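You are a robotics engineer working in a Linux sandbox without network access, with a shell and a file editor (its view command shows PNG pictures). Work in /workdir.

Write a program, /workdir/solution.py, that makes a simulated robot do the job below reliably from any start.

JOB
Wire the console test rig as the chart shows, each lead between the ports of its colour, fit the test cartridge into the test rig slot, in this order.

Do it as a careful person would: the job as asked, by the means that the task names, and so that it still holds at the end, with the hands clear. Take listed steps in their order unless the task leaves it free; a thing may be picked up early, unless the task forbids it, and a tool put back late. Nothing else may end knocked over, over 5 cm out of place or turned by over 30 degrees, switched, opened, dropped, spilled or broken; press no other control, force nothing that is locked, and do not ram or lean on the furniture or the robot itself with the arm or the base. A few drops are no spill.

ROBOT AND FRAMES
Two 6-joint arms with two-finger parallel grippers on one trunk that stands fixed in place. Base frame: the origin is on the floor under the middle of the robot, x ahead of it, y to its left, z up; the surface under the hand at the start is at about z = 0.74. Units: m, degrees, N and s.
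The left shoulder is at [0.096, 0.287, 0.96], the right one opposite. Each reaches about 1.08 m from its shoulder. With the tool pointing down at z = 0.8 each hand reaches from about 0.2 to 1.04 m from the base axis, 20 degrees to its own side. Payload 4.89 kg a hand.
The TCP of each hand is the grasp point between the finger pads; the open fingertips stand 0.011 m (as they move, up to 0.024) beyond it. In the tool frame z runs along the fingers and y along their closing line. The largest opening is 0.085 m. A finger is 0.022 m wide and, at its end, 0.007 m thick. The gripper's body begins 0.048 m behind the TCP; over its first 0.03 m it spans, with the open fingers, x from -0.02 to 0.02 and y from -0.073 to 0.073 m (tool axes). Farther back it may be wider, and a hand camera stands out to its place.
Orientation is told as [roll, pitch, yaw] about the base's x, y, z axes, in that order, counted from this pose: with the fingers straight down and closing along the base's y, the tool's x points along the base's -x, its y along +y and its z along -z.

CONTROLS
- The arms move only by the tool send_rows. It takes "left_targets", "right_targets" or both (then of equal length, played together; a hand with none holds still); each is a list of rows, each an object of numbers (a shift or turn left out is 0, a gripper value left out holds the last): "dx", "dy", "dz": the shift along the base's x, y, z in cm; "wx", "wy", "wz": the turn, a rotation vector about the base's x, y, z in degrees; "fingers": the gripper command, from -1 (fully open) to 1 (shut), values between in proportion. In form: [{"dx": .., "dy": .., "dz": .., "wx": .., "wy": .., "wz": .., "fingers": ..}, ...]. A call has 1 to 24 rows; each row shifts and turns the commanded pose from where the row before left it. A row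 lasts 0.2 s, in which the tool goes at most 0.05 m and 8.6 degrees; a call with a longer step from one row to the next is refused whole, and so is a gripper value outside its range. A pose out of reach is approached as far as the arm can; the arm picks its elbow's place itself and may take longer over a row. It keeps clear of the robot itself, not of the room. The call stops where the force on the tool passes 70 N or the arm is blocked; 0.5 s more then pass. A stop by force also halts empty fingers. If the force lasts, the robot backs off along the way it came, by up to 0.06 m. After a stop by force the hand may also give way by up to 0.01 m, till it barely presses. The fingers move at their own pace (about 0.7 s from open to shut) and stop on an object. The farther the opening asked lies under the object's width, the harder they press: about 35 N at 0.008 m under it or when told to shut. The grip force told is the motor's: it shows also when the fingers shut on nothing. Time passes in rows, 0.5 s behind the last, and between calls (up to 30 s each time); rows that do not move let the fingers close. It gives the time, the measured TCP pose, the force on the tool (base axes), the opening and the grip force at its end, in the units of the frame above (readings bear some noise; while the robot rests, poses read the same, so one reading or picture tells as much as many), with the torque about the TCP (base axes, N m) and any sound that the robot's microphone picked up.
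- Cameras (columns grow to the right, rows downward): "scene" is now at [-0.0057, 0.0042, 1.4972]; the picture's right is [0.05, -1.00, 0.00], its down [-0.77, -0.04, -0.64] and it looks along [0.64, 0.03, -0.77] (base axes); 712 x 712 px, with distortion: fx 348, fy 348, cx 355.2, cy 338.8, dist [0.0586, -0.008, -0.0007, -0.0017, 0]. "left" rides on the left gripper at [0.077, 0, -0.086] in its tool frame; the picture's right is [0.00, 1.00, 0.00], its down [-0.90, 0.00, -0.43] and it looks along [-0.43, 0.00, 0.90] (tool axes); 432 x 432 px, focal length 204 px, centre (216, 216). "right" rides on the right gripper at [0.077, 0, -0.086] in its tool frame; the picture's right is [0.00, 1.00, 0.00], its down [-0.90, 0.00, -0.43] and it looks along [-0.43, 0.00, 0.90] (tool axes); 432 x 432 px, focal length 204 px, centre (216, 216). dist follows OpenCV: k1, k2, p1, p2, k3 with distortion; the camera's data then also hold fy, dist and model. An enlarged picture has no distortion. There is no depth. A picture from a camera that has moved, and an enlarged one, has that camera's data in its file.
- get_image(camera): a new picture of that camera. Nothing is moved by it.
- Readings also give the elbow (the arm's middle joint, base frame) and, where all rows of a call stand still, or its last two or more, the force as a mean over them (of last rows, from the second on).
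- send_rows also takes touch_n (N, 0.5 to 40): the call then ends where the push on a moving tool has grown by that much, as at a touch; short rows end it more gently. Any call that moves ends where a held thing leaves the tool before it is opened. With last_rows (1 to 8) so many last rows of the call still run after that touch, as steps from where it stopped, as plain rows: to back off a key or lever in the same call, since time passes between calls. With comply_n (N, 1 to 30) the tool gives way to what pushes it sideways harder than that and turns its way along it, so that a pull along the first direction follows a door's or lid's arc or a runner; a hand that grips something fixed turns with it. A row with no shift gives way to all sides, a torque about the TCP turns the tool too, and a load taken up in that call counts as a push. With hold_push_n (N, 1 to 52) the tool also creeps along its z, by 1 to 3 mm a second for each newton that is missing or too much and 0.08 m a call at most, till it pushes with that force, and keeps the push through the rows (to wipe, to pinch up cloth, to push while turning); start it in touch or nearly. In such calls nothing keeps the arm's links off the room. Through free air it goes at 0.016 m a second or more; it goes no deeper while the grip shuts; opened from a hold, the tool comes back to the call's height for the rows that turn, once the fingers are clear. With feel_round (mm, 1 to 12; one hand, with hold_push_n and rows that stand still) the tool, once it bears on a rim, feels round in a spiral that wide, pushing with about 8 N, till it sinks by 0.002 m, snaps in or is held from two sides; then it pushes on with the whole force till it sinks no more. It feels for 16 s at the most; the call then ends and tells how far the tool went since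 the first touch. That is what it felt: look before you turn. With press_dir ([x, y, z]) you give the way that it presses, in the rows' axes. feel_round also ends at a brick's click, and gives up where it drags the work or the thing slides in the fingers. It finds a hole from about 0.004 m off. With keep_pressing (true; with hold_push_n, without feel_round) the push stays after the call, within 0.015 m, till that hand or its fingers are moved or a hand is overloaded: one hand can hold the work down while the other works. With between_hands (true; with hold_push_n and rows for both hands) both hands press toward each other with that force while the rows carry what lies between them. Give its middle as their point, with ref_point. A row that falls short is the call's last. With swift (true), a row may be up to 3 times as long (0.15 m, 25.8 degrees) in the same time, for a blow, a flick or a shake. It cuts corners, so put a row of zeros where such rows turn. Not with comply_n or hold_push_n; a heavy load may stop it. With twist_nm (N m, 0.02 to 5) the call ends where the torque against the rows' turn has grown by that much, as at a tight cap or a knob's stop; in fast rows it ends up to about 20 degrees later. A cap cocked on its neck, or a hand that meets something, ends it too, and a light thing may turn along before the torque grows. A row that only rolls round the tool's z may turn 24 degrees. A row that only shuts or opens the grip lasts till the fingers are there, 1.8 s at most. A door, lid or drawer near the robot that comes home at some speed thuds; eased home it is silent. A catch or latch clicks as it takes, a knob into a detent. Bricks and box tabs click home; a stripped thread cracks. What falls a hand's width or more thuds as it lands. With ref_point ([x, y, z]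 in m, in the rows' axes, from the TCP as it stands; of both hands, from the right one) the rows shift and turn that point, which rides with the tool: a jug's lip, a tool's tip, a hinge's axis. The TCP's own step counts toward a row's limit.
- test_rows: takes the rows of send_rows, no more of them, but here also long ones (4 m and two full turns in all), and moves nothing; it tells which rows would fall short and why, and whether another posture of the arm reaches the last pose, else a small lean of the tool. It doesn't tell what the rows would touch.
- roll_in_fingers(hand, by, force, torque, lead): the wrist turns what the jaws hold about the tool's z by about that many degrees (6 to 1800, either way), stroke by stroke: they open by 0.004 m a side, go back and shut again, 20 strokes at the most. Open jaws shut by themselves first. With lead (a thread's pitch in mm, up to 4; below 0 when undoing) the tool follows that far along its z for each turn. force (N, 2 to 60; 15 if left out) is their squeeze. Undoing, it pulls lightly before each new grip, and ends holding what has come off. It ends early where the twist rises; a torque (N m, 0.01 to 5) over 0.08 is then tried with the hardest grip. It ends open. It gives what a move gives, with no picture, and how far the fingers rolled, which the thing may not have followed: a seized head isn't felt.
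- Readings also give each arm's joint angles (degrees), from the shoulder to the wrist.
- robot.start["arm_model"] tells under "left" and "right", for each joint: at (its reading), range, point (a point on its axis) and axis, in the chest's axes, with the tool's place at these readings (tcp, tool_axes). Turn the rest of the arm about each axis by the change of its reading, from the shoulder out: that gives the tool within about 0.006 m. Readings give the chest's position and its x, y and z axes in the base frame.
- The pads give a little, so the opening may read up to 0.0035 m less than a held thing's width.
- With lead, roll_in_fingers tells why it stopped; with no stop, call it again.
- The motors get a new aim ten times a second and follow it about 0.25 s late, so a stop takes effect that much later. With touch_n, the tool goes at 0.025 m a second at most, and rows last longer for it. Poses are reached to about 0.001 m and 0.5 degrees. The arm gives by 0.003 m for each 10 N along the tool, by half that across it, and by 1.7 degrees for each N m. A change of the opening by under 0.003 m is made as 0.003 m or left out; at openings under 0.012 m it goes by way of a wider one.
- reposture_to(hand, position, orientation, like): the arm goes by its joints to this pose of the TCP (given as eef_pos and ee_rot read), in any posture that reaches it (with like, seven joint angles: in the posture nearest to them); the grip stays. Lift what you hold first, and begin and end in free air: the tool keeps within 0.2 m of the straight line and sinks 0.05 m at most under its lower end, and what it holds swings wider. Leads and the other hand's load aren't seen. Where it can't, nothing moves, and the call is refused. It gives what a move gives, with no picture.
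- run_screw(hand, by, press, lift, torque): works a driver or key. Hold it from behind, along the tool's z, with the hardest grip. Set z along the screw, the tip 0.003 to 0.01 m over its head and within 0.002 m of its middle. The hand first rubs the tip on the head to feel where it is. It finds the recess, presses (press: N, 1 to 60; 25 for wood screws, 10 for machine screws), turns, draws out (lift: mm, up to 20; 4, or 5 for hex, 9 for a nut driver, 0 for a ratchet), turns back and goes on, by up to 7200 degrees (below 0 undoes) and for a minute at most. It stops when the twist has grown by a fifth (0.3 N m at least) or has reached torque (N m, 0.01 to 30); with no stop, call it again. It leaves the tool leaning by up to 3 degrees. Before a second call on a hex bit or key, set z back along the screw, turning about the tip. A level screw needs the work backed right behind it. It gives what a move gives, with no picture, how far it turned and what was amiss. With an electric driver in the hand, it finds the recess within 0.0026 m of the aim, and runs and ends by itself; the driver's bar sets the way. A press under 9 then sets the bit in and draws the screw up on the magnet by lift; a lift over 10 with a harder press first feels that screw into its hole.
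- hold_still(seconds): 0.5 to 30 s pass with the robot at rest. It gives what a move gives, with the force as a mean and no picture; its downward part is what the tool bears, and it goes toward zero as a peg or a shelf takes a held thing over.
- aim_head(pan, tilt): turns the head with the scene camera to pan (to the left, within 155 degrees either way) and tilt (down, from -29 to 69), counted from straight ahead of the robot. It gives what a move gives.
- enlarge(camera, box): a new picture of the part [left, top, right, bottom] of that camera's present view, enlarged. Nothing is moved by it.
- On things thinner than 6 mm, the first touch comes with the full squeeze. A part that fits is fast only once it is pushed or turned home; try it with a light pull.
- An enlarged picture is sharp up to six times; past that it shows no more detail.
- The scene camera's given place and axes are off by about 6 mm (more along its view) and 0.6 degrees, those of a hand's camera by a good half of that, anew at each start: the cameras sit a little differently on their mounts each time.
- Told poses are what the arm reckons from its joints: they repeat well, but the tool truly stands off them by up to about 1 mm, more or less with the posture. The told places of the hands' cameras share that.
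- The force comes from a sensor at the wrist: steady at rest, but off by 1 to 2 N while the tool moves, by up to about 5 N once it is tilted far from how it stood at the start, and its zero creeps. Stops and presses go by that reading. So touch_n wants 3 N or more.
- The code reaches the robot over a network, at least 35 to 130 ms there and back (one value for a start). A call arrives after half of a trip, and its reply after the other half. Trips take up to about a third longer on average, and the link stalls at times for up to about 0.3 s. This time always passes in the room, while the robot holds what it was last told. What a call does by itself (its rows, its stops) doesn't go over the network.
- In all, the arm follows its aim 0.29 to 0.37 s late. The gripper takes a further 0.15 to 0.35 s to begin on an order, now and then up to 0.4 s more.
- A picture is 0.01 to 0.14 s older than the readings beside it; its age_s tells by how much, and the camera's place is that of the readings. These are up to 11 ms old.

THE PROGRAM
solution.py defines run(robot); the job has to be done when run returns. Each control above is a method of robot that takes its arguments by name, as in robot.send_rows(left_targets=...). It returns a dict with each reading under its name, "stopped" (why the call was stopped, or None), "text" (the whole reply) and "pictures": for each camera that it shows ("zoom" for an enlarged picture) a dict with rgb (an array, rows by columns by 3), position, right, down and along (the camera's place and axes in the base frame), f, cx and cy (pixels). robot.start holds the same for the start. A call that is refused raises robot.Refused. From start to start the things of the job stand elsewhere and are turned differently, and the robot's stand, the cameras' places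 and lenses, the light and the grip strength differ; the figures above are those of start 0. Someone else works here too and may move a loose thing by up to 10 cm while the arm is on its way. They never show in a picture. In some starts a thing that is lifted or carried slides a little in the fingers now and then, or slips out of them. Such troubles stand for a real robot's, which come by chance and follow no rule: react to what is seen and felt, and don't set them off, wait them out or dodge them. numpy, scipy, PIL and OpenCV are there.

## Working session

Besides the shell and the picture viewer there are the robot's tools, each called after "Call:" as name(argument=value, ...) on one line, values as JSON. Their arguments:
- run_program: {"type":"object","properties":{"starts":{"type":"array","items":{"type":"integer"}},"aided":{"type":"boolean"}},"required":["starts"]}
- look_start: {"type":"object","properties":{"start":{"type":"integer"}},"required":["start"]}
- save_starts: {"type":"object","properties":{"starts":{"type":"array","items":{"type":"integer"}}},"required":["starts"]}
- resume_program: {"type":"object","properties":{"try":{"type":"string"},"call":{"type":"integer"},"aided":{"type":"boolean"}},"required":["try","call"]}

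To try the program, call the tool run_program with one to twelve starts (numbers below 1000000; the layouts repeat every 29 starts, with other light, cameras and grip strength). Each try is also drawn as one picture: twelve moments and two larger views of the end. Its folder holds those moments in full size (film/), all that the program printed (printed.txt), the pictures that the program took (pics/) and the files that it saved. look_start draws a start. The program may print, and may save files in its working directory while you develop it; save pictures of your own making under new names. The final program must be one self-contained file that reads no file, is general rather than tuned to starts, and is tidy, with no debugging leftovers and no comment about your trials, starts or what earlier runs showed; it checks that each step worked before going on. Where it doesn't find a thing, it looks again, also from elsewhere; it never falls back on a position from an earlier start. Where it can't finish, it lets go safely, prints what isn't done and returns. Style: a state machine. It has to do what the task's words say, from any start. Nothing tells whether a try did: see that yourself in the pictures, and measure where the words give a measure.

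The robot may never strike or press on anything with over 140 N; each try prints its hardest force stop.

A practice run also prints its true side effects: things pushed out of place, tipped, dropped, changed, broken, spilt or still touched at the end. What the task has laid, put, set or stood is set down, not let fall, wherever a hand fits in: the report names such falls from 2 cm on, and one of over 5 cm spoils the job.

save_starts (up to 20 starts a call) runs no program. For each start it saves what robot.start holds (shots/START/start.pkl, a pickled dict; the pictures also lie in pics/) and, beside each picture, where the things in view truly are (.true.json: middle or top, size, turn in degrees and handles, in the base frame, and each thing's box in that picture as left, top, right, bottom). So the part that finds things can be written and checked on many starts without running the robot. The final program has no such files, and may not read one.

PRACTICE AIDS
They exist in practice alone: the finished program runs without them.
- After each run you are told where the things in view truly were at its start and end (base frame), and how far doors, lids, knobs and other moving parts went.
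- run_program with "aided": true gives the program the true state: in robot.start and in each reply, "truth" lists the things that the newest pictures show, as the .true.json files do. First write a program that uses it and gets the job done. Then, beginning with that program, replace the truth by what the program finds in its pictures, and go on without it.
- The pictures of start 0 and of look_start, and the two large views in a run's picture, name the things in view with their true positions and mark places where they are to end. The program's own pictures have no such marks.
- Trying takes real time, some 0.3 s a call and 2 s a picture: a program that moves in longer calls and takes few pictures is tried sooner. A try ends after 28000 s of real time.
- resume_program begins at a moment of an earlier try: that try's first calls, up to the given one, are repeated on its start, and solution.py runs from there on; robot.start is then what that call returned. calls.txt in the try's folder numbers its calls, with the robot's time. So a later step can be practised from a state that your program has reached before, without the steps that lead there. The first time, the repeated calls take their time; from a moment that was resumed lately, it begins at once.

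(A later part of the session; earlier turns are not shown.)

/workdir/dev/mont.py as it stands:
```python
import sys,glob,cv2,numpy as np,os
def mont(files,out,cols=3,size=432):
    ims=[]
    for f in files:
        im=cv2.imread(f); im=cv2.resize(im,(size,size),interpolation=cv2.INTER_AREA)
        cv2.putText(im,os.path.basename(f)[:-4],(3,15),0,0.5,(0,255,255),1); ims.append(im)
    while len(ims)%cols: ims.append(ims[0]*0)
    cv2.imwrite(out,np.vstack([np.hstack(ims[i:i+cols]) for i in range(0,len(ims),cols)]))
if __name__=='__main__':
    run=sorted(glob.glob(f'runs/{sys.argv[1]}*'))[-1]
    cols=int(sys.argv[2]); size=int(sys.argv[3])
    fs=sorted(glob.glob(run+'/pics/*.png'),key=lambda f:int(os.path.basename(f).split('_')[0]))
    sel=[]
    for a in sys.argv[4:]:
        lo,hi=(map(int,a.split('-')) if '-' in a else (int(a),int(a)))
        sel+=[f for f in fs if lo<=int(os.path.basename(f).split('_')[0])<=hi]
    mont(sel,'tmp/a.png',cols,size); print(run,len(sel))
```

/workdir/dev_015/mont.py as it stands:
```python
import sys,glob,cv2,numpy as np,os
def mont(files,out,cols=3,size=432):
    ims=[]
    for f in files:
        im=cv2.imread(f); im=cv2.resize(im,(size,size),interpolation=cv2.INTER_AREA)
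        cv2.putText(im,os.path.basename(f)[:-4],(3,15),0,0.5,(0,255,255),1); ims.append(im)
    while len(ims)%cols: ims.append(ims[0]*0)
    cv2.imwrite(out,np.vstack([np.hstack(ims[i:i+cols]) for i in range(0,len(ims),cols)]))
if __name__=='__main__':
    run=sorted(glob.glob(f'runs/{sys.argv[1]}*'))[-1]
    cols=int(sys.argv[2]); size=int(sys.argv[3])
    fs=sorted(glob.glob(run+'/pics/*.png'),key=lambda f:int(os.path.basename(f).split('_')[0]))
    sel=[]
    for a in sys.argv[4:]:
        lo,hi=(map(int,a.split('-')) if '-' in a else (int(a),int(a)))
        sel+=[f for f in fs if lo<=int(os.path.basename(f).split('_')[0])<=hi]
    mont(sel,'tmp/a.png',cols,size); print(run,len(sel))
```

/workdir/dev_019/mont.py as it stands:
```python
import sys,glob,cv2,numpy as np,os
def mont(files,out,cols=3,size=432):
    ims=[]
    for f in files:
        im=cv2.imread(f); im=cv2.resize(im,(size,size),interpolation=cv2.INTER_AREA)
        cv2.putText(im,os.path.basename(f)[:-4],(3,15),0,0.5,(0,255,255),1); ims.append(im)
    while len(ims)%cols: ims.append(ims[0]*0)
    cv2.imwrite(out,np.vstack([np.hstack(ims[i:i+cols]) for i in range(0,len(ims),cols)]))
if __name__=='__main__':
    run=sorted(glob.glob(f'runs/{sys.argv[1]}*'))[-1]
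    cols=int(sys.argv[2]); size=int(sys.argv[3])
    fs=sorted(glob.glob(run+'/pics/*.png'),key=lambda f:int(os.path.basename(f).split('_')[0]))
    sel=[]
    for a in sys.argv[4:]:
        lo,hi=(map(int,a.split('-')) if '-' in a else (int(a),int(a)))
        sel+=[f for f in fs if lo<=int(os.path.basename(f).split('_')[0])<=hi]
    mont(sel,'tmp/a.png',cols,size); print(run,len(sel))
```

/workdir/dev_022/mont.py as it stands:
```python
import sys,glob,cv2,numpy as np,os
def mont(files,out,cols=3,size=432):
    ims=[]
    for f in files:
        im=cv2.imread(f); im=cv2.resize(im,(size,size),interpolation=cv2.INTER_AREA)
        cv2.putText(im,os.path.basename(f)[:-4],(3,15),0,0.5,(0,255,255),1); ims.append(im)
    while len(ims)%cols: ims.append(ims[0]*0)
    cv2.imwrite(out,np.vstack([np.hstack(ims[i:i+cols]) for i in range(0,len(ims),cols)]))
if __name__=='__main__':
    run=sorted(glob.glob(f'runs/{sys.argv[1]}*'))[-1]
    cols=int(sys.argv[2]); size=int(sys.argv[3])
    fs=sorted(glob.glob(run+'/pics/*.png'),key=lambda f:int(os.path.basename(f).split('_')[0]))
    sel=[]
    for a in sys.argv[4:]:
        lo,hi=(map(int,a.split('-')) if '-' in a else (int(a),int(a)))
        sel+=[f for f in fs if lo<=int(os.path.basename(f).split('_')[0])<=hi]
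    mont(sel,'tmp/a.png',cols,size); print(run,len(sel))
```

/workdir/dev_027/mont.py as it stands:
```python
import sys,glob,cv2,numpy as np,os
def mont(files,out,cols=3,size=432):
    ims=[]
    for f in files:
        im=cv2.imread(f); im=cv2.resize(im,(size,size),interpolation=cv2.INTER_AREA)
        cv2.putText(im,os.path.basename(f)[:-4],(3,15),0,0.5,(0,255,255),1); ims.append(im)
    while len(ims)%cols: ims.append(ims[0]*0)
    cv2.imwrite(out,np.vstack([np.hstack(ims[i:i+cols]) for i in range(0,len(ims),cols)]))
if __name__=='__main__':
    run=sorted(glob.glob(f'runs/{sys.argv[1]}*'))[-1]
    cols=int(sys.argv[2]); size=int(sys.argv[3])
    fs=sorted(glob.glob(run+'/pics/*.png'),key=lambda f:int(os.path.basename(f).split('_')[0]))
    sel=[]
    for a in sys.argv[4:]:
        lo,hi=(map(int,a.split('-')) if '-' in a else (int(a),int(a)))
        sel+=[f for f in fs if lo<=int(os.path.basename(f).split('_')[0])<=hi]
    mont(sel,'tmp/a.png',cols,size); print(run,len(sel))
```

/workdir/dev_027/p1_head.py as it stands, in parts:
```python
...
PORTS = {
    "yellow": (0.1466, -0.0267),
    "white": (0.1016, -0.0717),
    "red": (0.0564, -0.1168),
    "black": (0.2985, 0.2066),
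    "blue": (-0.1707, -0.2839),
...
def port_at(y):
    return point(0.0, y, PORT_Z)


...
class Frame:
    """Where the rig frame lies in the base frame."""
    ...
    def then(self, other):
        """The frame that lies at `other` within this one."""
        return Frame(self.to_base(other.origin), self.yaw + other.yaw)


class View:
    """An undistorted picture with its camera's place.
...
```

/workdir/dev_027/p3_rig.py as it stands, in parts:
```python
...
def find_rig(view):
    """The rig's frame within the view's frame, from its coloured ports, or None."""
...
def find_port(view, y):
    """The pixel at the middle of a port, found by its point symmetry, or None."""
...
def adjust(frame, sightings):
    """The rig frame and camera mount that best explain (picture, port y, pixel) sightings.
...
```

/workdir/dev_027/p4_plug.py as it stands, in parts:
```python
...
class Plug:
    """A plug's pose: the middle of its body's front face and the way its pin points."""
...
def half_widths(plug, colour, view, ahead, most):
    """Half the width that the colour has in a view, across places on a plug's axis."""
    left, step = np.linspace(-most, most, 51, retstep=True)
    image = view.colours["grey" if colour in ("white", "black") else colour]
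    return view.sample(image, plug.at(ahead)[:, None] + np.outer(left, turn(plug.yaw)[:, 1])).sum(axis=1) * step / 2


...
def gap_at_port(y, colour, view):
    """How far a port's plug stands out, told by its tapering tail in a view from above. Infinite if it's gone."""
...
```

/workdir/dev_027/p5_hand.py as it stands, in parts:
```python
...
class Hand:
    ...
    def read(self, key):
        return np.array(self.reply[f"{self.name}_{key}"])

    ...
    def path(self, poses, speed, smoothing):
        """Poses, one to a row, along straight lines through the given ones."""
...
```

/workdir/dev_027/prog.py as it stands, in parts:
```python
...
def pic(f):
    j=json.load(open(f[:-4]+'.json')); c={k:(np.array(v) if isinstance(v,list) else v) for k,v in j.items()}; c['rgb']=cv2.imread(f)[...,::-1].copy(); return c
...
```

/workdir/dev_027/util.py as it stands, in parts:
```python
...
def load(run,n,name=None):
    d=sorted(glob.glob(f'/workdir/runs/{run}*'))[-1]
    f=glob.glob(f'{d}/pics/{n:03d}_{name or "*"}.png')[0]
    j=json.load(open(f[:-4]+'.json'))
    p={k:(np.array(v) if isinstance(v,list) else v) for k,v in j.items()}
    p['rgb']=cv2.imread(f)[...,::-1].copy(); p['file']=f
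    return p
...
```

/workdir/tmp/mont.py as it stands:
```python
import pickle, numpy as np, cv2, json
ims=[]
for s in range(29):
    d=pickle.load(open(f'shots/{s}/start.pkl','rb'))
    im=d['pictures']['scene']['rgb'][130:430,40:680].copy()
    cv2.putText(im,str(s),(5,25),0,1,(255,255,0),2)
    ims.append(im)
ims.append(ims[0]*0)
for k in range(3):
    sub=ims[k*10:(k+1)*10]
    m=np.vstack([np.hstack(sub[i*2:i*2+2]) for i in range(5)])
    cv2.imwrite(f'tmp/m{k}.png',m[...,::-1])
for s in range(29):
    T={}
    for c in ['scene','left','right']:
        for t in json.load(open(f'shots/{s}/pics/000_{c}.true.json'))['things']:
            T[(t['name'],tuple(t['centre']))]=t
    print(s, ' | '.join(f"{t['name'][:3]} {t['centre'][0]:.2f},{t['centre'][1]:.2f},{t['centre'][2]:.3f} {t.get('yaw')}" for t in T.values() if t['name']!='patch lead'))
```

View /workdir/tmp/a.png

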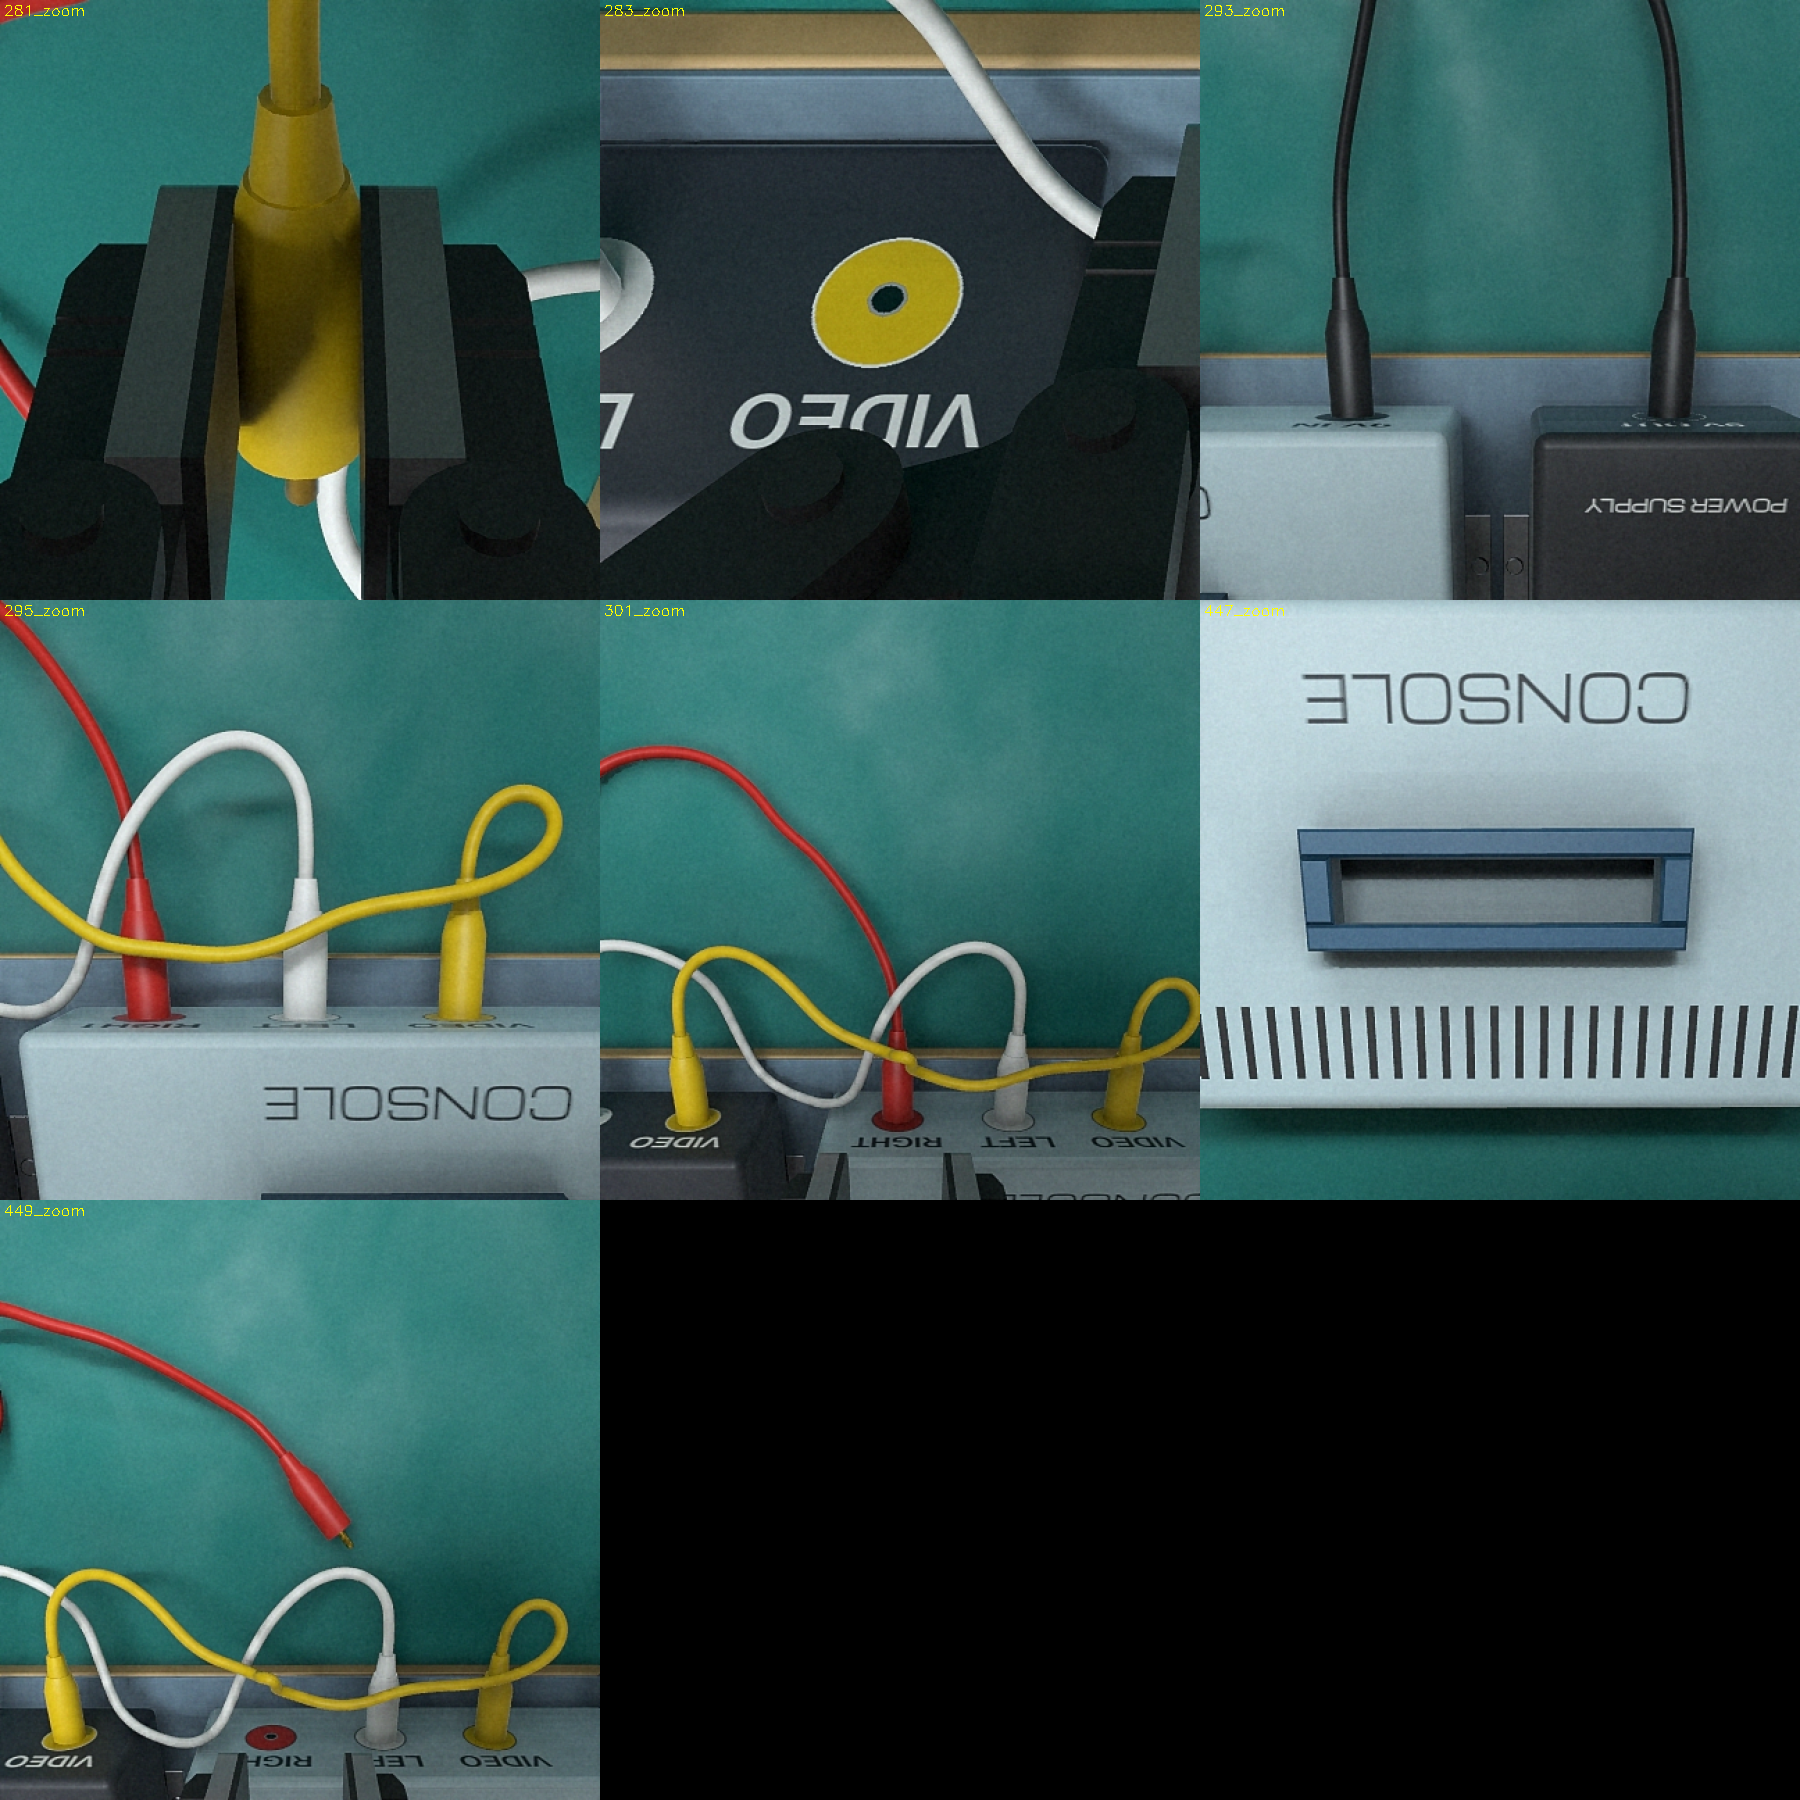

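```bash
cd /workdir && cat dev/prog.py; sed -n 1,145p dev/p4_plug.py; sed -n 120,200p dev/p1_head.py; cat runs/029_start475/pics/295_zoom.json | head -c 700
```

```text
import glob,json,pickle,sys,time,os
def LOG(*a): LOGS.append(a)
LOGS=[]
for _f in sorted(glob.glob('/workdir/dev/p[0-9]*_*.py')): exec(compile(open(_f).read(),_f,'exec'))
np.set_printoptions(precision=4,suppress=True,linewidth=160)
def pic(f):
    j=json.load(open(f[:-4]+'.json')); c={k:(np.array(v) if isinstance(v,list) else v) for k,v in j.items()}; c['rgb']=cv2.imread(f)[...,::-1].copy(); return c
def save(n,im): cv2.imwrite('/workdir/tmp/'+n+'.png',np.ascontiguousarray(im[...,::-1]))
def tile(ims,cols):
    ims=list(ims)
    while len(ims)%cols: ims.append(ims[0]*0)
    return np.vstack([np.hstack(ims[i:i+cols]) for i in range(0,len(ims),cols)])
def draw_plug(im,view,plug,col=(255,0,255),k=1):
    for u in view.project(plug.outline(view.position)[0]): cv2.circle(im,tuple(((u+.5)*k*16-8).astype(int)),12,col,-1,cv2.LINE_AA,4)
def draw_box(im,view,box,col=(255,255,0),k=1):
    c=box_points(box); u=((view.project(c)+.5)*k).astype(int)
    for i in range(8):
        for b in (1,2,4):
            if not i&b: cv2.line(im,tuple(u[i]),tuple(u[i|b]),col,1)
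PAL=dict(bench=(0,90,0),white=(255,255,255),black=(120,120,120),red=(255,0,0),yellow=(255,255,0),blue=(0,80,255),purple=(200,0,255))
def paint(cm): return np.clip(sum(cm[k][...,None]*np.array(c) for k,c in PAL.items()),0,255).astype(np.uint8)

# ------------------------------------------------------------------ finding plugs

SURE = 0.75                # the score from which a match is taken for a plug


@dataclass
class Plug:
    """A plug's pose: the middle of its body's front face and the way its pin points."""
    front: np.ndarray
    yaw: float
    pitch: float = 0.0
    score: float = 0.0     # how well it matched when it was found

    @property
    def axis(self):
        return turn(self.yaw, self.pitch)[:, 0]

    def at(self, ahead):
        """The place on the axis that lies so far ahead of the front face."""
        return self.front + np.multiply.outer(ahead, self.axis)

    def moved(self, ahead=0.0, left=0.0, yaw=0.0, pitch=0.0):
        """The plug shifted along its own axes and turned about the place where it is gripped."""
        middle = self.at(-GRIP_BEHIND) + turn(self.yaw, self.pitch) @ (ahead, left, 0.0)
        yaw, pitch = self.yaw + yaw, self.pitch + pitch
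        return Plug(middle + GRIP_BEHIND * turn(yaw, pitch)[:, 0], yaw, pitch, self.score)

    def resting(self):
        """The plug raised or lowered so that it rests on the bench."""
        behind, radius = np.array(PLUG_PROFILE)
        lowest = (self.at(-behind)[:, 2] - radius * np.cos(np.radians(self.pitch))).min()
        return Plug(self.front + (BENCH_Z - lowest) * Z, self.yaw, self.pitch, self.score)

    def outline(self, eye):
        """Places on the body's outline as seen from the eye, and the way out at each.

        The first RIM_POINTS of them lie on the rim of the front face.
        """
        axis, sight = self.axis, unit(self.front - eye)
        side = unit(np.cross(axis, sight))
        ahead, radial = np.cross(sight, side), np.cross(side, axis)
        slant = radial @ ahead
        angle = np.arccos(np.linspace(-0.8, 0.8, RIM_POINTS))[:, None]
        rim = self.front + PLUG_RADIUS * (np.cos(angle) * side + np.sin(angle) * radial * np.sign(slant))
        rim_out = np.cos(angle) * abs(slant) * side + np.sin(angle) * ahead
        behind = np.linspace(0.001, PLUG_LENGTH - 0.001, 24)
        across = np.outer(np.interp(behind, *PLUG_PROFILE), side)
        return (np.vstack([rim, self.at(-behind) + across, self.at(-behind) - across]),
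                np.vstack([rim_out / np.linalg.norm(rim_out, axis=1, keepdims=True), [side] * 24, [-side] * 24]))


def find_edges(view, colour, places, outward, reach):
    """Where the colour ends within `reach` of an outline.

    Gives which outline points have such an edge, and for these its pixel and the way
    out in metres per pixel.
    """
    offsets = np.linspace(-reach, reach, 25)
    profiles = view.sample(view.colours[colour], places[:, None] + offsets[:, None] * outward[:, None])
    found = (profiles[:, :3].mean(axis=1) > 0.6) & (profiles[:, -3:].mean(axis=1) < 0.35)
    edges = places + outward * reach * (2 * profiles.mean(axis=1, keepdims=True) - 1)
    pixels = view.project(edges)
    steps = (view.project(edges + 0.001 * outward) - pixels) / 0.001
    return found, pixels[found], (steps / (steps ** 2).sum(axis=1, keepdims=True))[found]


def fit_plug(guess, colour, view, leeway, reaches=(0.003, 0.002, 0.0015)):
    """Fit a plug's outline to a view; `leeway` (ahead, left, yaw) bounds softly how far it may move.

    Gives the plug and the shares of its rim and of its sides that the view bears out.
    """
    pixel_size = np.linalg.norm(guess.front - view.position) / view.f      # colours bleed by about a pixel
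    scale = np.r_[leeway, pixel_size]
    values = np.zeros(len(scale))

    def placed(values):
        ahead, left, yaw, bleed = values * scale
        plug = guess.moved(ahead, left, yaw)
        places, outward = plug.outline(view.position)
        return plug, places + bleed * outward, outward

    def misses(values, found, pixels, ways):
        return ((pixels - view.project(placed(values)[1][found])) * ways).sum(axis=1)

    def errors(values, *edges):
        edge_errors = misses(values, *edges) / 0.0004
        return np.r_[edge_errors / (1 + edge_errors ** 2) ** 0.25, values]

    for reach in reaches:
        edges = find_edges(view, colour, *placed(values)[1:], reach)
        values = least_squares(errors, values, args=edges, max_nfev=8).x
    borne_out = edges[0].copy()
    borne_out[borne_out] = abs(misses(values, *edges)) < 0.0008
    return placed(values)[0], borne_out[:RIM_POINTS].mean(), borne_out[RIM_POINTS:].mean()


def half_widths(plug, colour, view, ahead, most):
    """Half the width that the colour has in a view, across places on a plug's axis."""
    left, step = np.linspace(-most, most, 51, retstep=True)
    image = view.colours["grey" if colour in ("white", "black") else colour]
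    return view.sample(image, plug.at(ahead)[:, None] + np.outer(left, turn(plug.yaw)[:, 1])).sum(axis=1) * step / 2


def fit_ends(guess, colour, view, resting=False):
    """Shift a plug along its axis and pitch it, so that its body ends where a view shows it to.

    The view is from above and behind, where the length that shows depends much on the pitch.
    """
    marked = np.array([0.0025, 0.004])         # half widths that mark the tail and the front
    ahead = np.arange(-0.055, 0.022, 0.0002)
    middle = np.searchsorted(ahead, -PLUG_LENGTH / 2)
    excess = half_widths(guess, colour, view, ahead, 0.005) - np.where(ahead < ahead[middle], *marked)
    totals = np.cumsum(np.clip(excess, -0.0004, 0.0004))
    ends = view.project(guess.at(ahead[[totals[:middle].argmin(), middle + totals[middle:].argmax()]]))
    heights = np.sqrt(np.array([0.003, PLUG_RADIUS]) ** 2 - marked ** 2)
    marks = np.array([(-BODY_LENGTH[colour], 0.0, -heights[0]), (0.0, 0.0, heights[1])])

    def placed(values):
        plug = guess.moved(ahead=values[0] / 1000, pitch=values[1])
        return plug.resting() if resting else plug

    def misses(values):
        plug = placed(values)
        return (view.project(plug.front + marks @ turn(plug.yaw, plug.pitch).T) - ends).ravel()

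    return placed(least_squares(misses, np.zeros(2), bounds=((-25, -30), (25, 20))).x)


def is_borne_out(plug, colour, view, least_sides=0.4):
    """Whether a view shows a plug's rim and sides where they should be."""
    _, rim, sides = fit_plug(plug, colour, view, (0.0005, 0.001, 3.0), (0.0015,))
    return rim >= 0.2 and sides >= least_sides


def gap_at_port(y, colour, view):
    """How far a port's plug stands out, told by its tapering tail in a view from above. Infinite if it's gone."""
    behind, gaps = np.arange(0.016, 0.050, 0.0005), np.arange(-0.005, 0.015, 0.0005)
    radii = half_widths(Plug(port_at(y), 0.0), colour, view, -behind, 0.008)
    if radii.mean() < CORD_RADIUS:
        return np.inf
    misses = radii - np.interp(behind - gaps[:, None], *PLUG_PROFILE, right=CORD_RADIUS)
    return gaps[abs(misses - np.median(misses, axis=1, keepdims=True)).sum(axis=1).argmin()]


def box_points(box, count=2):
    """A lattice of places that fills a box; its corners if the count is two."""
    return np.stack(np.meshgrid(*np.linspace(*box, count).T), axis=-1).reshape(-1, 3)


class Frame:
    """Where the rig frame lies in the base frame."""

    def __init__(self, origin=(0.0, 0.0, 0.0), yaw=0.0):
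        self.origin, self.yaw, self.axes = np.array(origin, float), yaw, turn(yaw)

    def to_base(self, places):
        return self.origin + places @ self.axes.T

    def to_rig(self, places):
        return (places - self.origin) @ self.axes

    def then(self, other):
        """The frame that lies at `other` within this one."""
        return Frame(self.to_base(other.origin), self.yaw + other.yaw)


class View:
    """An undistorted picture with its camera's place.

    `mount` (shift and rotation vector, in the camera's axes) corrects the told place.
    """

    def __init__(self, picture, frame, mount=np.zeros(6)):
        told = np.column_stack([picture[k] for k in ("right", "down", "along")])
        self.picture = picture
        self.rgb = picture["rgb"]
        self.f = picture["f"]
        self.centre = np.array([picture["cx"], picture["cy"]]) - 0.5
        self.position = frame.to_rig(picture["position"] + told @ mount[:3])
        self.axes = frame.axes.T @ told @ Rotation.from_rotvec(mount[3:]).as_matrix()

    @cached_property
    def colours(self):
        return colour_maps(self.rgb)

    def project(self, places):
        local = (np.asarray(places) - self.position) @ self.axes
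        return self.centre + self.f * local[..., :2] / np.maximum(local[..., 2:], 1e-3)

    def ray(self, pixel):
        return unit(self.axes @ np.append((pixel - self.centre) / self.f, 1.0))

    def at_height(self, pixel, z):
        ray = self.ray(pixel)
        return self.position + ray * (z - self.position[2]) / ray[2]

    def shows(self, places, border=0):
        pixels = self.project(places)
        return np.all((pixels >= border) & (pixels <= len(self.rgb) - 1 - border), axis=-1)

    def sample(self, image, places):
        """The values of `image` (laid out like the picture) at a 2-D grid of places."""
        pixels = self.project(places).astype(np.float32)
        return cv2.remap(image, pixels[..., 0], pixels[..., 1], cv2.INTER_LINEAR)

    def covered_by(self, boxes):
        """A mask of the pixels that the boxes cover."""
        mask = np.zeros(self.rgb.shape[:2], np.uint8)
        for box in boxes:
            pixels = np.clip(self.project(box_points(box)), -1e5, 1e5).round().astype(np.int32)
            cv2.fillConvexPoly(mask, cv2.convexHull(pixels), 1)
        return mask.astype(bool)


{"position": [0.5878, 0.1569, 1.0445], "right": [0.0625, 0.998, 0.006], "down": [0.9004, -0.0589, 0.431], "along": [0.4305, -0.0216, -0.9023], "f": 629.1, "cx": 226.2, "cy": 507.9, "age_s": 0.039}
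```

```bash
cd /workdir && sed -n 1,85p dev/p1_head.py; sed -n 53,260p dev/p5_hand.py; sed -n 1,45p dev/p2_colour.py
```

```text
"""Wire the console test rig, then fit the test cartridge.

The program is a state machine (class Job). It finds the rig by its coloured ports,
calibrates each hand's camera on them, plugs in the five leads one plug at a time,
inspects the wiring and fits the cartridge with its label to the front.

Unless a name says otherwise, places are in the rig frame: x runs into the rig from
the plane of its ports, y along the row of ports to the left, z up from the floor.
Lengths are in metres, angles in degrees, forces in newtons.
"""
from dataclasses import dataclass, field
from functools import cache, cached_property
from itertools import combinations, product

import cv2
import numpy as np
from scipy.optimize import least_squares, minimize
from scipy.spatial.transform import Rotation

# ------------------------------------------------------------------ the rig and its parts

BENCH_Z = 0.740
BOARD_Z = 0.754
PORT_Z = 0.784
PORT_RADIUS = 0.0105
# The two ports (left, right) that the chart joins with the lead of each colour.
PORTS = {
    "yellow": (0.1466, -0.0267),
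    "white": (0.1016, -0.0717),
    "red": (0.0564, -0.1168),
    "black": (0.2985, 0.2066),
    "blue": (-0.1707, -0.2839),
}
PIN_LENGTH = {"yellow": 0.009, "white": 0.009, "red": 0.009, "black": 0.010, "blue": 0.014}
BODY_LENGTH = {"yellow": 0.0365, "white": 0.0372, "red": 0.0361, "black": 0.0346, "blue": 0.0366}
PLUG_LENGTH = 0.036
PLUG_RADIUS = 0.006
CORD_RADIUS = 0.0021
# A plug's radius (second row) at distances behind its front face (first row).
PLUG_PROFILE = ((0.0, 0.020, 0.027, 0.0271, 0.036), (0.006, 0.006, 0.0045, 0.004, 0.0032))
LYING_Z = BENCH_Z + PLUG_RADIUS
GRIP_BEHIND = 0.016        # the fingers' middle stands this far behind a plug's front face
RIM_POINTS = 10
SLOT = np.array([0.0555, 0.131, 0.830])            # the middle of the slot's mouth
SLOT_DEPTH = 0.014
CARTRIDGE_SIZE = np.array([0.012, 0.070, 0.062])   # its thickness, width and height
# Boxes as (lowest corner, highest corner).
BENCH = ((-1.0, -1.0, 0.0), (1.0, 1.0, BENCH_Z))
BOARD = ((-0.015, -0.431, BENCH_Z), (0.113, 0.435, BOARD_Z))
SUPPLY = ((0.0, 0.260, BOARD_Z), (0.100, 0.336, 0.820))
CONSOLE = ((0.0, 0.030, BOARD_Z), (0.115, 0.233, 0.816))
SCALER = ((0.0, -0.200, BOARD_Z), (0.115, 0.000, 0.816))
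MONITOR = ((0.0, -0.390, BOARD_Z), (0.100, -0.225, 0.888))
COLLAR = ((0.042, 0.089, 0.816), (0.069, 0.173, 0.830))
CHART = ((0.190, -0.210, BENCH_Z), (0.300, 0.210, 1.010))
HOLDER = ((0.009, 0.382, BOARD_Z), (0.051, 0.405, 0.765))
STORED_CARTRIDGE = ((-0.006, 0.386, BOARD_Z), (0.066, 0.401, 0.817))
SEATED_PLUGS = tuple(((-0.055, y - 0.007, 0.765), (0.0, y + 0.007, 0.791)) for ys in PORTS.values() for y in ys)
BARE_RIG = (BOARD, SUPPLY, CONSOLE, SCALER, MONITOR, COLLAR, HOLDER, CHART)
RIG = (*BARE_RIG, STORED_CARTRIDGE)
WIRED_RIG = (*BARE_RIG, *SEATED_PLUGS, BENCH)

# ------------------------------------------------------------------ the robot

MAX_OPENING = 0.085
WIDE_OPENING = 0.024       # at which the fingers pass a plug with room to spare
NARROW_OPENING = 0.017     # at which they just pass it
FINGERTIP = 0.024          # how far the nearly shut fingertips stand beyond the TCP
FINGER_WIDTH = 0.022
FINGER_THICKNESS = 0.007
FINGER_LINK = 0.057        # the fingers swing on links this long, so their tips draw back as they open
# The gripper's body, its camera and the wrist, as boxes in the tool frame.
TOOL_BODY = (((-0.020, -0.070, -0.095), (0.020, 0.070, -0.045)),
             ((-0.055, -0.045, -0.160), (0.040, 0.045, -0.080)),
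             ((0.060, -0.022, -0.120), (0.101, 0.022, -0.082)),
             ((-0.060, -0.060, -0.300), (0.060, 0.060, -0.160)))
ROW_TIME = 0.2
TRAVEL_X = 0.125           # this far in, the gripper passes in front of the chart
TRAVEL_Z = 0.94            # at this height the gripper passes over the rig
POINTING_DOWN = np.diag([-1.0, 1.0, -1.0])
X, Y, Z = np.eye(3)


# ------------------------------------------------------------------ geometry

class Hand:
    """One arm with its gripper and camera, and the rig frame as this arm measures it."""

    def __init__(self, robot, name):
        self.robot, self.name = robot, name
        self.side = 1 if name == "left" else -1
        self.reply = robot.start
        self.sounds = ""           # what was heard since this was last cleared
        self.frame, self.mount = Frame(), np.zeros(6)
        self.aim = position, axes = self.measured()
        camera = View(robot.start["pictures"][name], self.frame)
        self.size, self.focal, self.centre = len(camera.rgb), camera.f, camera.centre + 0.5
        self.eye, self.eye_axes = (camera.position - position) @ axes, axes.T @ camera.axes

    # ---- readings

    def read(self, key):
        return np.array(self.reply[f"{self.name}_{key}"])

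    def measured(self):
        """The TCP's measured position and axes."""
        axes = Rotation.from_euler("xyz", self.read("ee_rot"), degrees=True).as_matrix()
        return self.frame.to_rig(self.read("eef_pos")), self.frame.axes.T @ axes @ POINTING_DOWN

    def as_pose(self, position, axes):
        """A pose whose yaw is counted as far round as the wrist is turned."""
        yaw = np.degrees(np.arctan2(-axes[0, 1], axes[1, 1]))
        pitch = np.degrees(np.arctan2((turn(yaw).T @ axes)[0, 2], -axes[2, 2]))
        joints = self.read("joint angles")
        wrist = self.side * (joints[6] - joints[0]) - self.frame.yaw
        return Pose(position, wrist + wrap(yaw - wrist), pitch)

    @property
    def pose(self):
        """The commanded pose, which rows count from."""
        return self.as_pose(*self.aim)

    @property
    def actual(self):
        return self.as_pose(*self.measured())

    @property
    def width(self):
        return float(self.read("gripper_width"))

    def set_frame(self, frame):
        position, axes = self.aim
        self.aim = frame.to_rig(self.frame.to_base(position)), frame.axes.T @ self.frame.axes @ axes
        self.frame = frame

    # ---- reach

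    def bearing(self, pose):
        """The heading of the arm's plane (base frame), and how far out and up the wrist is in it."""
        wrist = self.frame.to_base(pose.carries(-0.242 * Z)) - point(0.06, 0.42 * self.side, 0.96)
        out = np.sqrt(max(wrist[0] ** 2 + wrist[1] ** 2 - 0.133 ** 2, 1e-6))
        heading = np.arctan2(wrist[1], wrist[0]) + self.side * np.arctan2(0.133, out)
        return np.degrees(heading), out, wrist[2]

    def reaches(self, pose):
        heading, out, up = self.bearing(pose)
        plane = turn(heading)
        link = unit(np.cross(self.frame.axes @ pose.axes[:, 2], plane[:, 1])) @ plane
        return np.hypot(out - 0.1 * link[0], up - 0.1 * link[2]) < 0.802

    def within_wrist_range(self, pose):
        """The pose, with its yaw turned by whole turns into the wrist's range."""
        middle = self.bearing(pose)[0] - self.frame.yaw
        return Pose(pose.position, middle + wrap(pose.yaw - middle), pose.pitch)

    def leaning(self, tool_place, place, yaw, least_pitch):
        """The most upright pose in reach that brings a place in the tool frame to `place`."""
        poses = [pose_with(tool_place, place, yaw, pitch) for pitch in np.arange(least_pitch, 56.0, 5.0)]
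        return next(filter(self.reaches, poses), poses[-1])

    # ---- moving

    def send(self, rows, **options):
        for first in range(0, len(rows), 24):
            self.reply = self.robot.send_rows(**{f"{self.name}_targets": rows[first:first + 24]}, **options)
            self.sounds += self.reply["text"].partition("heard:")[2].partition("\n")[0]
            if self.reply["stopped"]:
                return False
        return True

    def path(self, poses, speed, smoothing):
        """Poses, one to a row, along straight lines through the given ones."""
        corners = [np.r_[pose.position, pose.yaw, pose.pitch] for pose in (self.pose, *poses)]
        steps = [corners[0]] * (smoothing - 1)
        for start, end in zip(corners, corners[1:]):
            count = max(np.linalg.norm((end - start)[:3]) / (speed * ROW_TIME),
                        np.linalg.norm((end - start)[3:]) / 8.0, 1.0)
            steps += list(np.linspace(start, end, int(np.ceil(count)) + 1)[1:])
        steps += [corners[-1]] * (smoothing - 1)
        means = np.lib.stride_tricks.sliding_window_view(steps, smoothing, axis=0).mean(axis=-1)
        return [Pose(mean[:3], *mean[3:]) for mean in means]

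    def move(self, *poses, speed=0.22, smoothing=1, opening=None, **options):
        """Go through the poses. False if the call was stopped or fell short.

        A smoothing of several rows starts and ends gently and rounds the corners.
        """
        position, axes = start = self.aim
        rows = []
        for pose in self.path(poses, speed, smoothing):
            shift = self.frame.axes @ (pose.position - position) * 100
            spin = self.frame.axes @ Rotation.from_matrix(pose.axes @ axes.T).as_rotvec(degrees=True)
            rows.append(dict(zip(("dx", "dy", "dz", "wx", "wy", "wz"), map(float, np.r_[shift, spin]))))
            position, axes = pose.position, pose.axes
        if opening is not None:
            rows[0]["fingers"] = self.fingers(opening)
        finished = self.send(rows, **options)
        reached, reached_axes = self.measured()
        on_course = Rotation.from_matrix(reached_axes @ axes.T).magnitude() < np.radians(3)
        feels = "touch_n" in options
        LOG('move', self.name, finished, self.reply['stopped'], reached - position, np.degrees(Rotation.from_matrix(reached_axes @ axes.T).magnitude()), poses[-1], options)
        if finished and on_course and (feels or np.linalg.norm(reached - position) < 0.008):
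            self.aim = position, axes
            return True
        if feels and on_course:
            line = unit(position - start[0])
            self.aim = start[0] + line * ((reached - start[0]) @ line), axes
        else:
            self.aim = reached, reached_axes
        return False

    def shift(self, shift, **options):
        return self.move(self.pose.shifted(shift), **options)

    def settle(self):
        """Let the arm come to rest, and count further rows from where it then is."""
        self.send([{"dx": 0.0}])
        LOG('settle', self.measured()[0] - self.aim[0], Rotation.from_matrix(self.measured()[1] @ self.aim[1].T).as_rotvec(degrees=True))
        self.aim = self.measured()

    def touch_down(self, pose, opening):
        """Lower the open fingers gently till they stand on the bench, which they should at the pose."""
        self.move(pose.shifted(0.014 * Z), speed=0.12, opening=opening)
        self.settle()
        self.move(pose.shifted(0.008 * Z), pose.shifted(-0.004 * Z), speed=0.015, touch_n=4)

    def feel_in(self, way, force):
        """Press the held thing along a way, and feel round with it till it sinks in."""
        self.send([{"dx": 0.0}] * 5, hold_push_n=force, feel_round=5, press_dir=(self.frame.axes @ way).tolist())
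        self.aim = self.measured()

    def is_fast(self, way_out):
        """Whether the held thing has snapped in, and holds against a light pull."""
        if "snap" not in self.sounds:
            return False
        self.sounds = ""
        if not self.reply["stopped"]:
            self.move(self.actual, speed=0.02)
        gave_way = self.shift(0.008 * way_out, speed=0.003, touch_n=4)
        return not gave_way and "pop" not in self.sounds

    def travel(self, pose, **options):
        """Go to a pose by way of the free air over the rig and in front of the chart."""
        def way_out(end):
            way = [end.at_least(TRAVEL_Z)] if end.position[2] < TRAVEL_Z - 0.01 else []
            if end.position[0] > TRAVEL_X + 0.01 and abs(self.pose.position[1] - pose.position[1]) > 0.1:
                way.append(end.at_least(TRAVEL_Z).shifted((TRAVEL_X - end.position[0]) * X))
            return way

        return self.move(*filter(self.reaches, way_out(self.pose) + way_out(pose)[::-1]), pose, **options)

    def park(self):
        aside = Pose(self.frame.to_rig(point(0.42, 0.55 * self.side, 1.12)), -self.frame.yaw)
        self.move(self.pose.at_least(TRAVEL_Z), aside)

    @staticmethod
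    def fingers(opening):
        return float(np.clip(1 - 2 * opening / MAX_OPENING, -1, 1))

    def grip(self, opening):
        self.send([{"fingers": self.fingers(opening)}])

    # ---- seeing

    def look(self, place, size):
        """An enlarged view, `size` pixels of the camera's picture wide, round a place."""
        position, axes = self.aim
        local = ((place - position) @ axes - self.eye) @ self.eye_axes - self.mount[:3]
        middle = np.clip(self.centre + self.focal * local[:2] / local[2], size / 2, self.size - size / 2)
        box = [float(v) for v in np.r_[middle - size / 2, middle + size / 2]]
        picture = self.robot.enlarge(camera=self.name, box=box)["pictures"]["zoom"]
        return View(picture, self.frame, self.mount)

    def viewpoint(self, place, distance, yaw=0.0, least_pitch=0.0):
        """A pose from which the camera sees a place clear of the fingers."""
        return self.leaning(self.eye + distance * Z, place, yaw, least_pitch)

    def overview(self, place, distance):
        """A viewpoint over a place, as upright and as near to the distance as the rig allows."""
        poses = [self.viewpoint(place, distance + more, 0.0, pitch)
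                 for pitch, more in product((0.0, 15.0, 30.0, 45.0), (0.0, 0.04))]
        return next((pose for pose in poses if pose.clearance(RIG, MAX_OPENING) > 0.015), poses[-1])


# ------------------------------------------------------------------ colours

def ramp(values, zero, one):
    return np.clip((values - zero) / (one - zero), 0.0, 1.0)


def colour_maps(rgb):
    """How much each pixel is of each colour, from 0 to 1. Gold counts as yellow."""
    red, green, blue = cv2.GaussianBlur(rgb.astype(np.float32), (0, 0), 0.7).transpose(2, 0, 1)
    total = red + green + blue + 10
    greenish, bluish = (green - red) / total, (blue - green) / total
    is_red = ramp(greenish - 0.5 * np.minimum(bluish, 0), -0.10, -0.22)
    is_yellow = ramp(bluish + 0.6 * np.maximum(greenish, 0), -0.09, -0.17)
    is_blue = ramp(bluish, 0.09, 0.17)
    plain = (1 - is_blue) * (1 - is_yellow)

    # The green bench, white and black are told apart by comparison with the bench nearby.
    weight = plain * ramp(greenish, 0.10, 0.16)

    def against_bench(values, usual):
        return values * cv2.blur(weight + 1e-3, (81, 81)) / cv2.blur(weight * values + 1e-3 * usual, (81, 81))

    is_green = ramp(against_bench(greenish, 0.24) + against_bench(green - red, 50.0), 0.75, 1.25)
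    is_light = ramp(against_bench(green, 90.0), 0.95, 1.25)
    grey = plain * (1 - is_green) * (1 - is_red)
    purple = (ramp(bluish - 1.8 * greenish, 0.06, 0.12) * ramp(bluish + greenish, -0.04, 0.02)
              * ramp(greenish, 0.09, 0.05))
    return {"bench": plain * is_green, "grey": grey, "white": grey * is_light, "black": grey * (1 - is_light),
            "red": plain * is_red, "yellow": is_yellow * (1 - is_red),
            "blue": is_blue * ramp(greenish, -0.03, 0.04), "purple": purple}


def disc(diameter):
    return cv2.getStructuringElement(cv2.MORPH_ELLIPSE, (diameter, diameter))


def largest_patch(mask):
    """The (column, row) of each cell in the largest patch of a mask; none if it has only specks."""
    mask = cv2.morphologyEx(mask.astype(np.uint8), cv2.MORPH_OPEN, np.ones((3, 3), np.uint8))
    _, labels, stats, _ = cv2.connectedComponentsWithStats(mask)
    return np.argwhere(labels.T == 1 + np.argmax(np.r_[stats[1:, cv2.CC_STAT_AREA], 0]))
```

```bash
cd /workdir && cat > dev/wset.py <<'E'
exec(open('/workdir/dev/prog.py').read())
from multiprocessing import Pool
def one(d):
    fs=sorted(glob.glob(d+'/pics/*_zoom.png'),key=lambda f:int(os.path.basename(f).split('_')[0]))
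    F=[json.load(open(f[:-4]+'.json'))['f'] for f in fs]
    sf=find_rig(View(pic(fs[0]),Frame()))
    if not sf: return []
    cals=[]
    for k in (1,6):
        fr=find_rig(View(pic(fs[k]),sf))
        if not fr: return []
        fr=sf.then(fr); S=[]
        for f in fs[k+1:k+5]:
            v=View(pic(f),fr)
            S+=[(v.picture,p,px) for ps in PORTS.values() for p in ps for px in [find_port(v,p)] if px is not None]
        if len(S)<6: return []
        cals.append(adjust(fr,S)[:2])
    out=[]
    for f,foc in zip(fs,F):
        if abs(foc-629.5)<25:
            c=pic(f); best=None
            for fr,m in cals:
                v=View(c,fr,m)
                mid=min((0.25,0.10,-0.07,-0.23),key=lambda y:abs(y-v.position[1]))
                pl=[(col,y) for col,ys in PORTS.items() for y in ys if abs(y-mid)<0.07]
                sc=sum(half_widths(Plug(port_at(y),0.0),col,v,-np.arange(.016,.05,.0005),0.004).mean() for col,y in pl)-sum(abs(gap_at_port(y,col,v)) for col,y in pl)*.05
                if best is None or sc>best[0]: best=(sc,fr,m,mid)
            out.append((f,best[1].origin,best[1].yaw,best[2],best[3]))
    return out
ds=[d for r in ('020','021','022','027','028','029') for d in sorted(glob.glob(f'/workdir/runs/{r}_*'))]
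with Pool(8) as p: R=p.map(one,ds)
print([ (os.path.basename(d)[4:],len(r)) for d,r in zip(ds,R) if len(r)!=4])
pickle.dump(sum(R,[]),open('/workdir/tmp/wset.pkl','wb'))
E
nproc; time python3 dev/wset.py
cat > dev/wtest.py <<'E'
exec(open('/workdir/dev/prog.py').read())
W=pickle.load(open('/workdir/tmp/wset.pkl','rb'))
ex=[]
for f,o,yaw,m,mid in W:
    v=View(pic(f),Frame(o,yaw),m)
    pl=[(col,y) for col,ys in PORTS.items() for y in ys if abs(y-mid)<0.07]
    g=np.array([gap_at_port(y,col,v) for col,y in pl]); least=np.clip(g.min(),0,0.005)
    ex.append((g-least).max())
    if ex[-1]>0.0024: print(f[14:],mid,[c for c,_ in pl],g*1000)
print(len(ex),np.percentile(np.array(ex)*1000,[50,90,95,99,100]))
E
python3 dev/wtest.py
```

```text
2
[('start111', 5), ('start52', 5), ('start63', 5), ('start204', 5), ('start208', 5), ('start217', 5), ('start226', 5), ('start303', 0), ('start413', 5), ('start419', 5), ('start420', 5), ('start430', 5), ('start435', 6), ('start450', 5), ('start453', 5), ('start458', 5), ('start464', 5), ('start475', 2), ('start482', 5)]
020_start111/pics/005_zoom.png 0.1 ['yellow', 'white', 'red'] [ inf 14.5  inf]
020_start52/pics/005_zoom.png 0.1 ['yellow', 'white', 'red'] [inf 6.5 inf]
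020_start63/pics/005_zoom.png 0.1 ['yellow', 'white', 'red'] [inf 9.5 inf]
021_start204/pics/005_zoom.png -0.07 ['yellow', 'white', 'red'] [inf 13. inf]
021_start208/pics/005_zoom.png 0.1 ['yellow', 'white', 'red'] [ inf 14.5  inf]
021_start217/pics/005_zoom.png 0.1 ['yellow', 'white', 'red'] [ inf 14.5  inf]
021_start226/pics/005_zoom.png 0.1 ['yellow', 'white', 'red'] [ inf 14.5  inf]
027_start413/pics/004_zoom.png 0.1 ['yellow', 'white', 'red'] [ inf 14.5  inf]
027_start419/pics/005_zoom.png 0.1 ['yellow', 'white', 'red'] [ inf 14.5  inf]
027_start420/pics/005_zoom.png 0.1 ['yellow', 'white', 'red'] [ inf 14.5  inf]
027_start430/pics/005_zoom.png 0.1 ['yellow', 'white', 'red'] [ inf 14.5  inf]
028_start435/pics/304_zoom.png 0.1 ['yellow', 'white', 'red'] [14.   0.5  inf]
028_start450/pics/005_zoom.png -0.07 ['yellow', 'white', 'red'] [ inf 14.5  inf]
028_start453/pics/005_zoom.png 0.1 ['yellow', 'white', 'red'] [ inf 14.5  inf]
029_start454/pics/291_zoom.png 0.1 ['yellow', 'white', 'red'] [8. 7. 7.]
029_start454/pics/293_zoom.png -0.07 ['yellow', 'white', 'red'] [8.  7.5 7.5]
029_start458/pics/005_zoom.png 0.1 ['yellow', 'white', 'red'] [ inf 14.5  inf]
029_start464/pics/005_zoom.png -0.07 ['yellow', 'white', 'red'] [inf 8.5 inf]
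029_start475/pics/295_zoom.png 0.1 ['yellow', 'white', 'red'] [ 1.5 -3.5  8.5]
029_start482/pics/004_zoom.png 0.1 ['yellow', 'white', 'red'] [ inf 14.5  inf]
300 [0.5 1.  nan nan nan]
real	4m51.326s
user	9m32.308s
sys	0m4.692s
numpy/lib/_function_base_impl.py:4671: RuntimeWarning: invalid value encountered in subtract
  diff_b_a = subtract(b, a)
```

```bash
cd /workdir && python3 - <<'E'
import pickle,os
W=pickle.load(open('tmp/wset.pkl','rb'))
W=[w for w in W if int(os.path.basename(w[0]).split('_')[0])>20]
pickle.dump(W,open('tmp/wset.pkl','wb')); print(len(W))
E
python3 dev/mont.py 028_start435 6 300 290-385
```

```text
284
runs/028_start435 20
```

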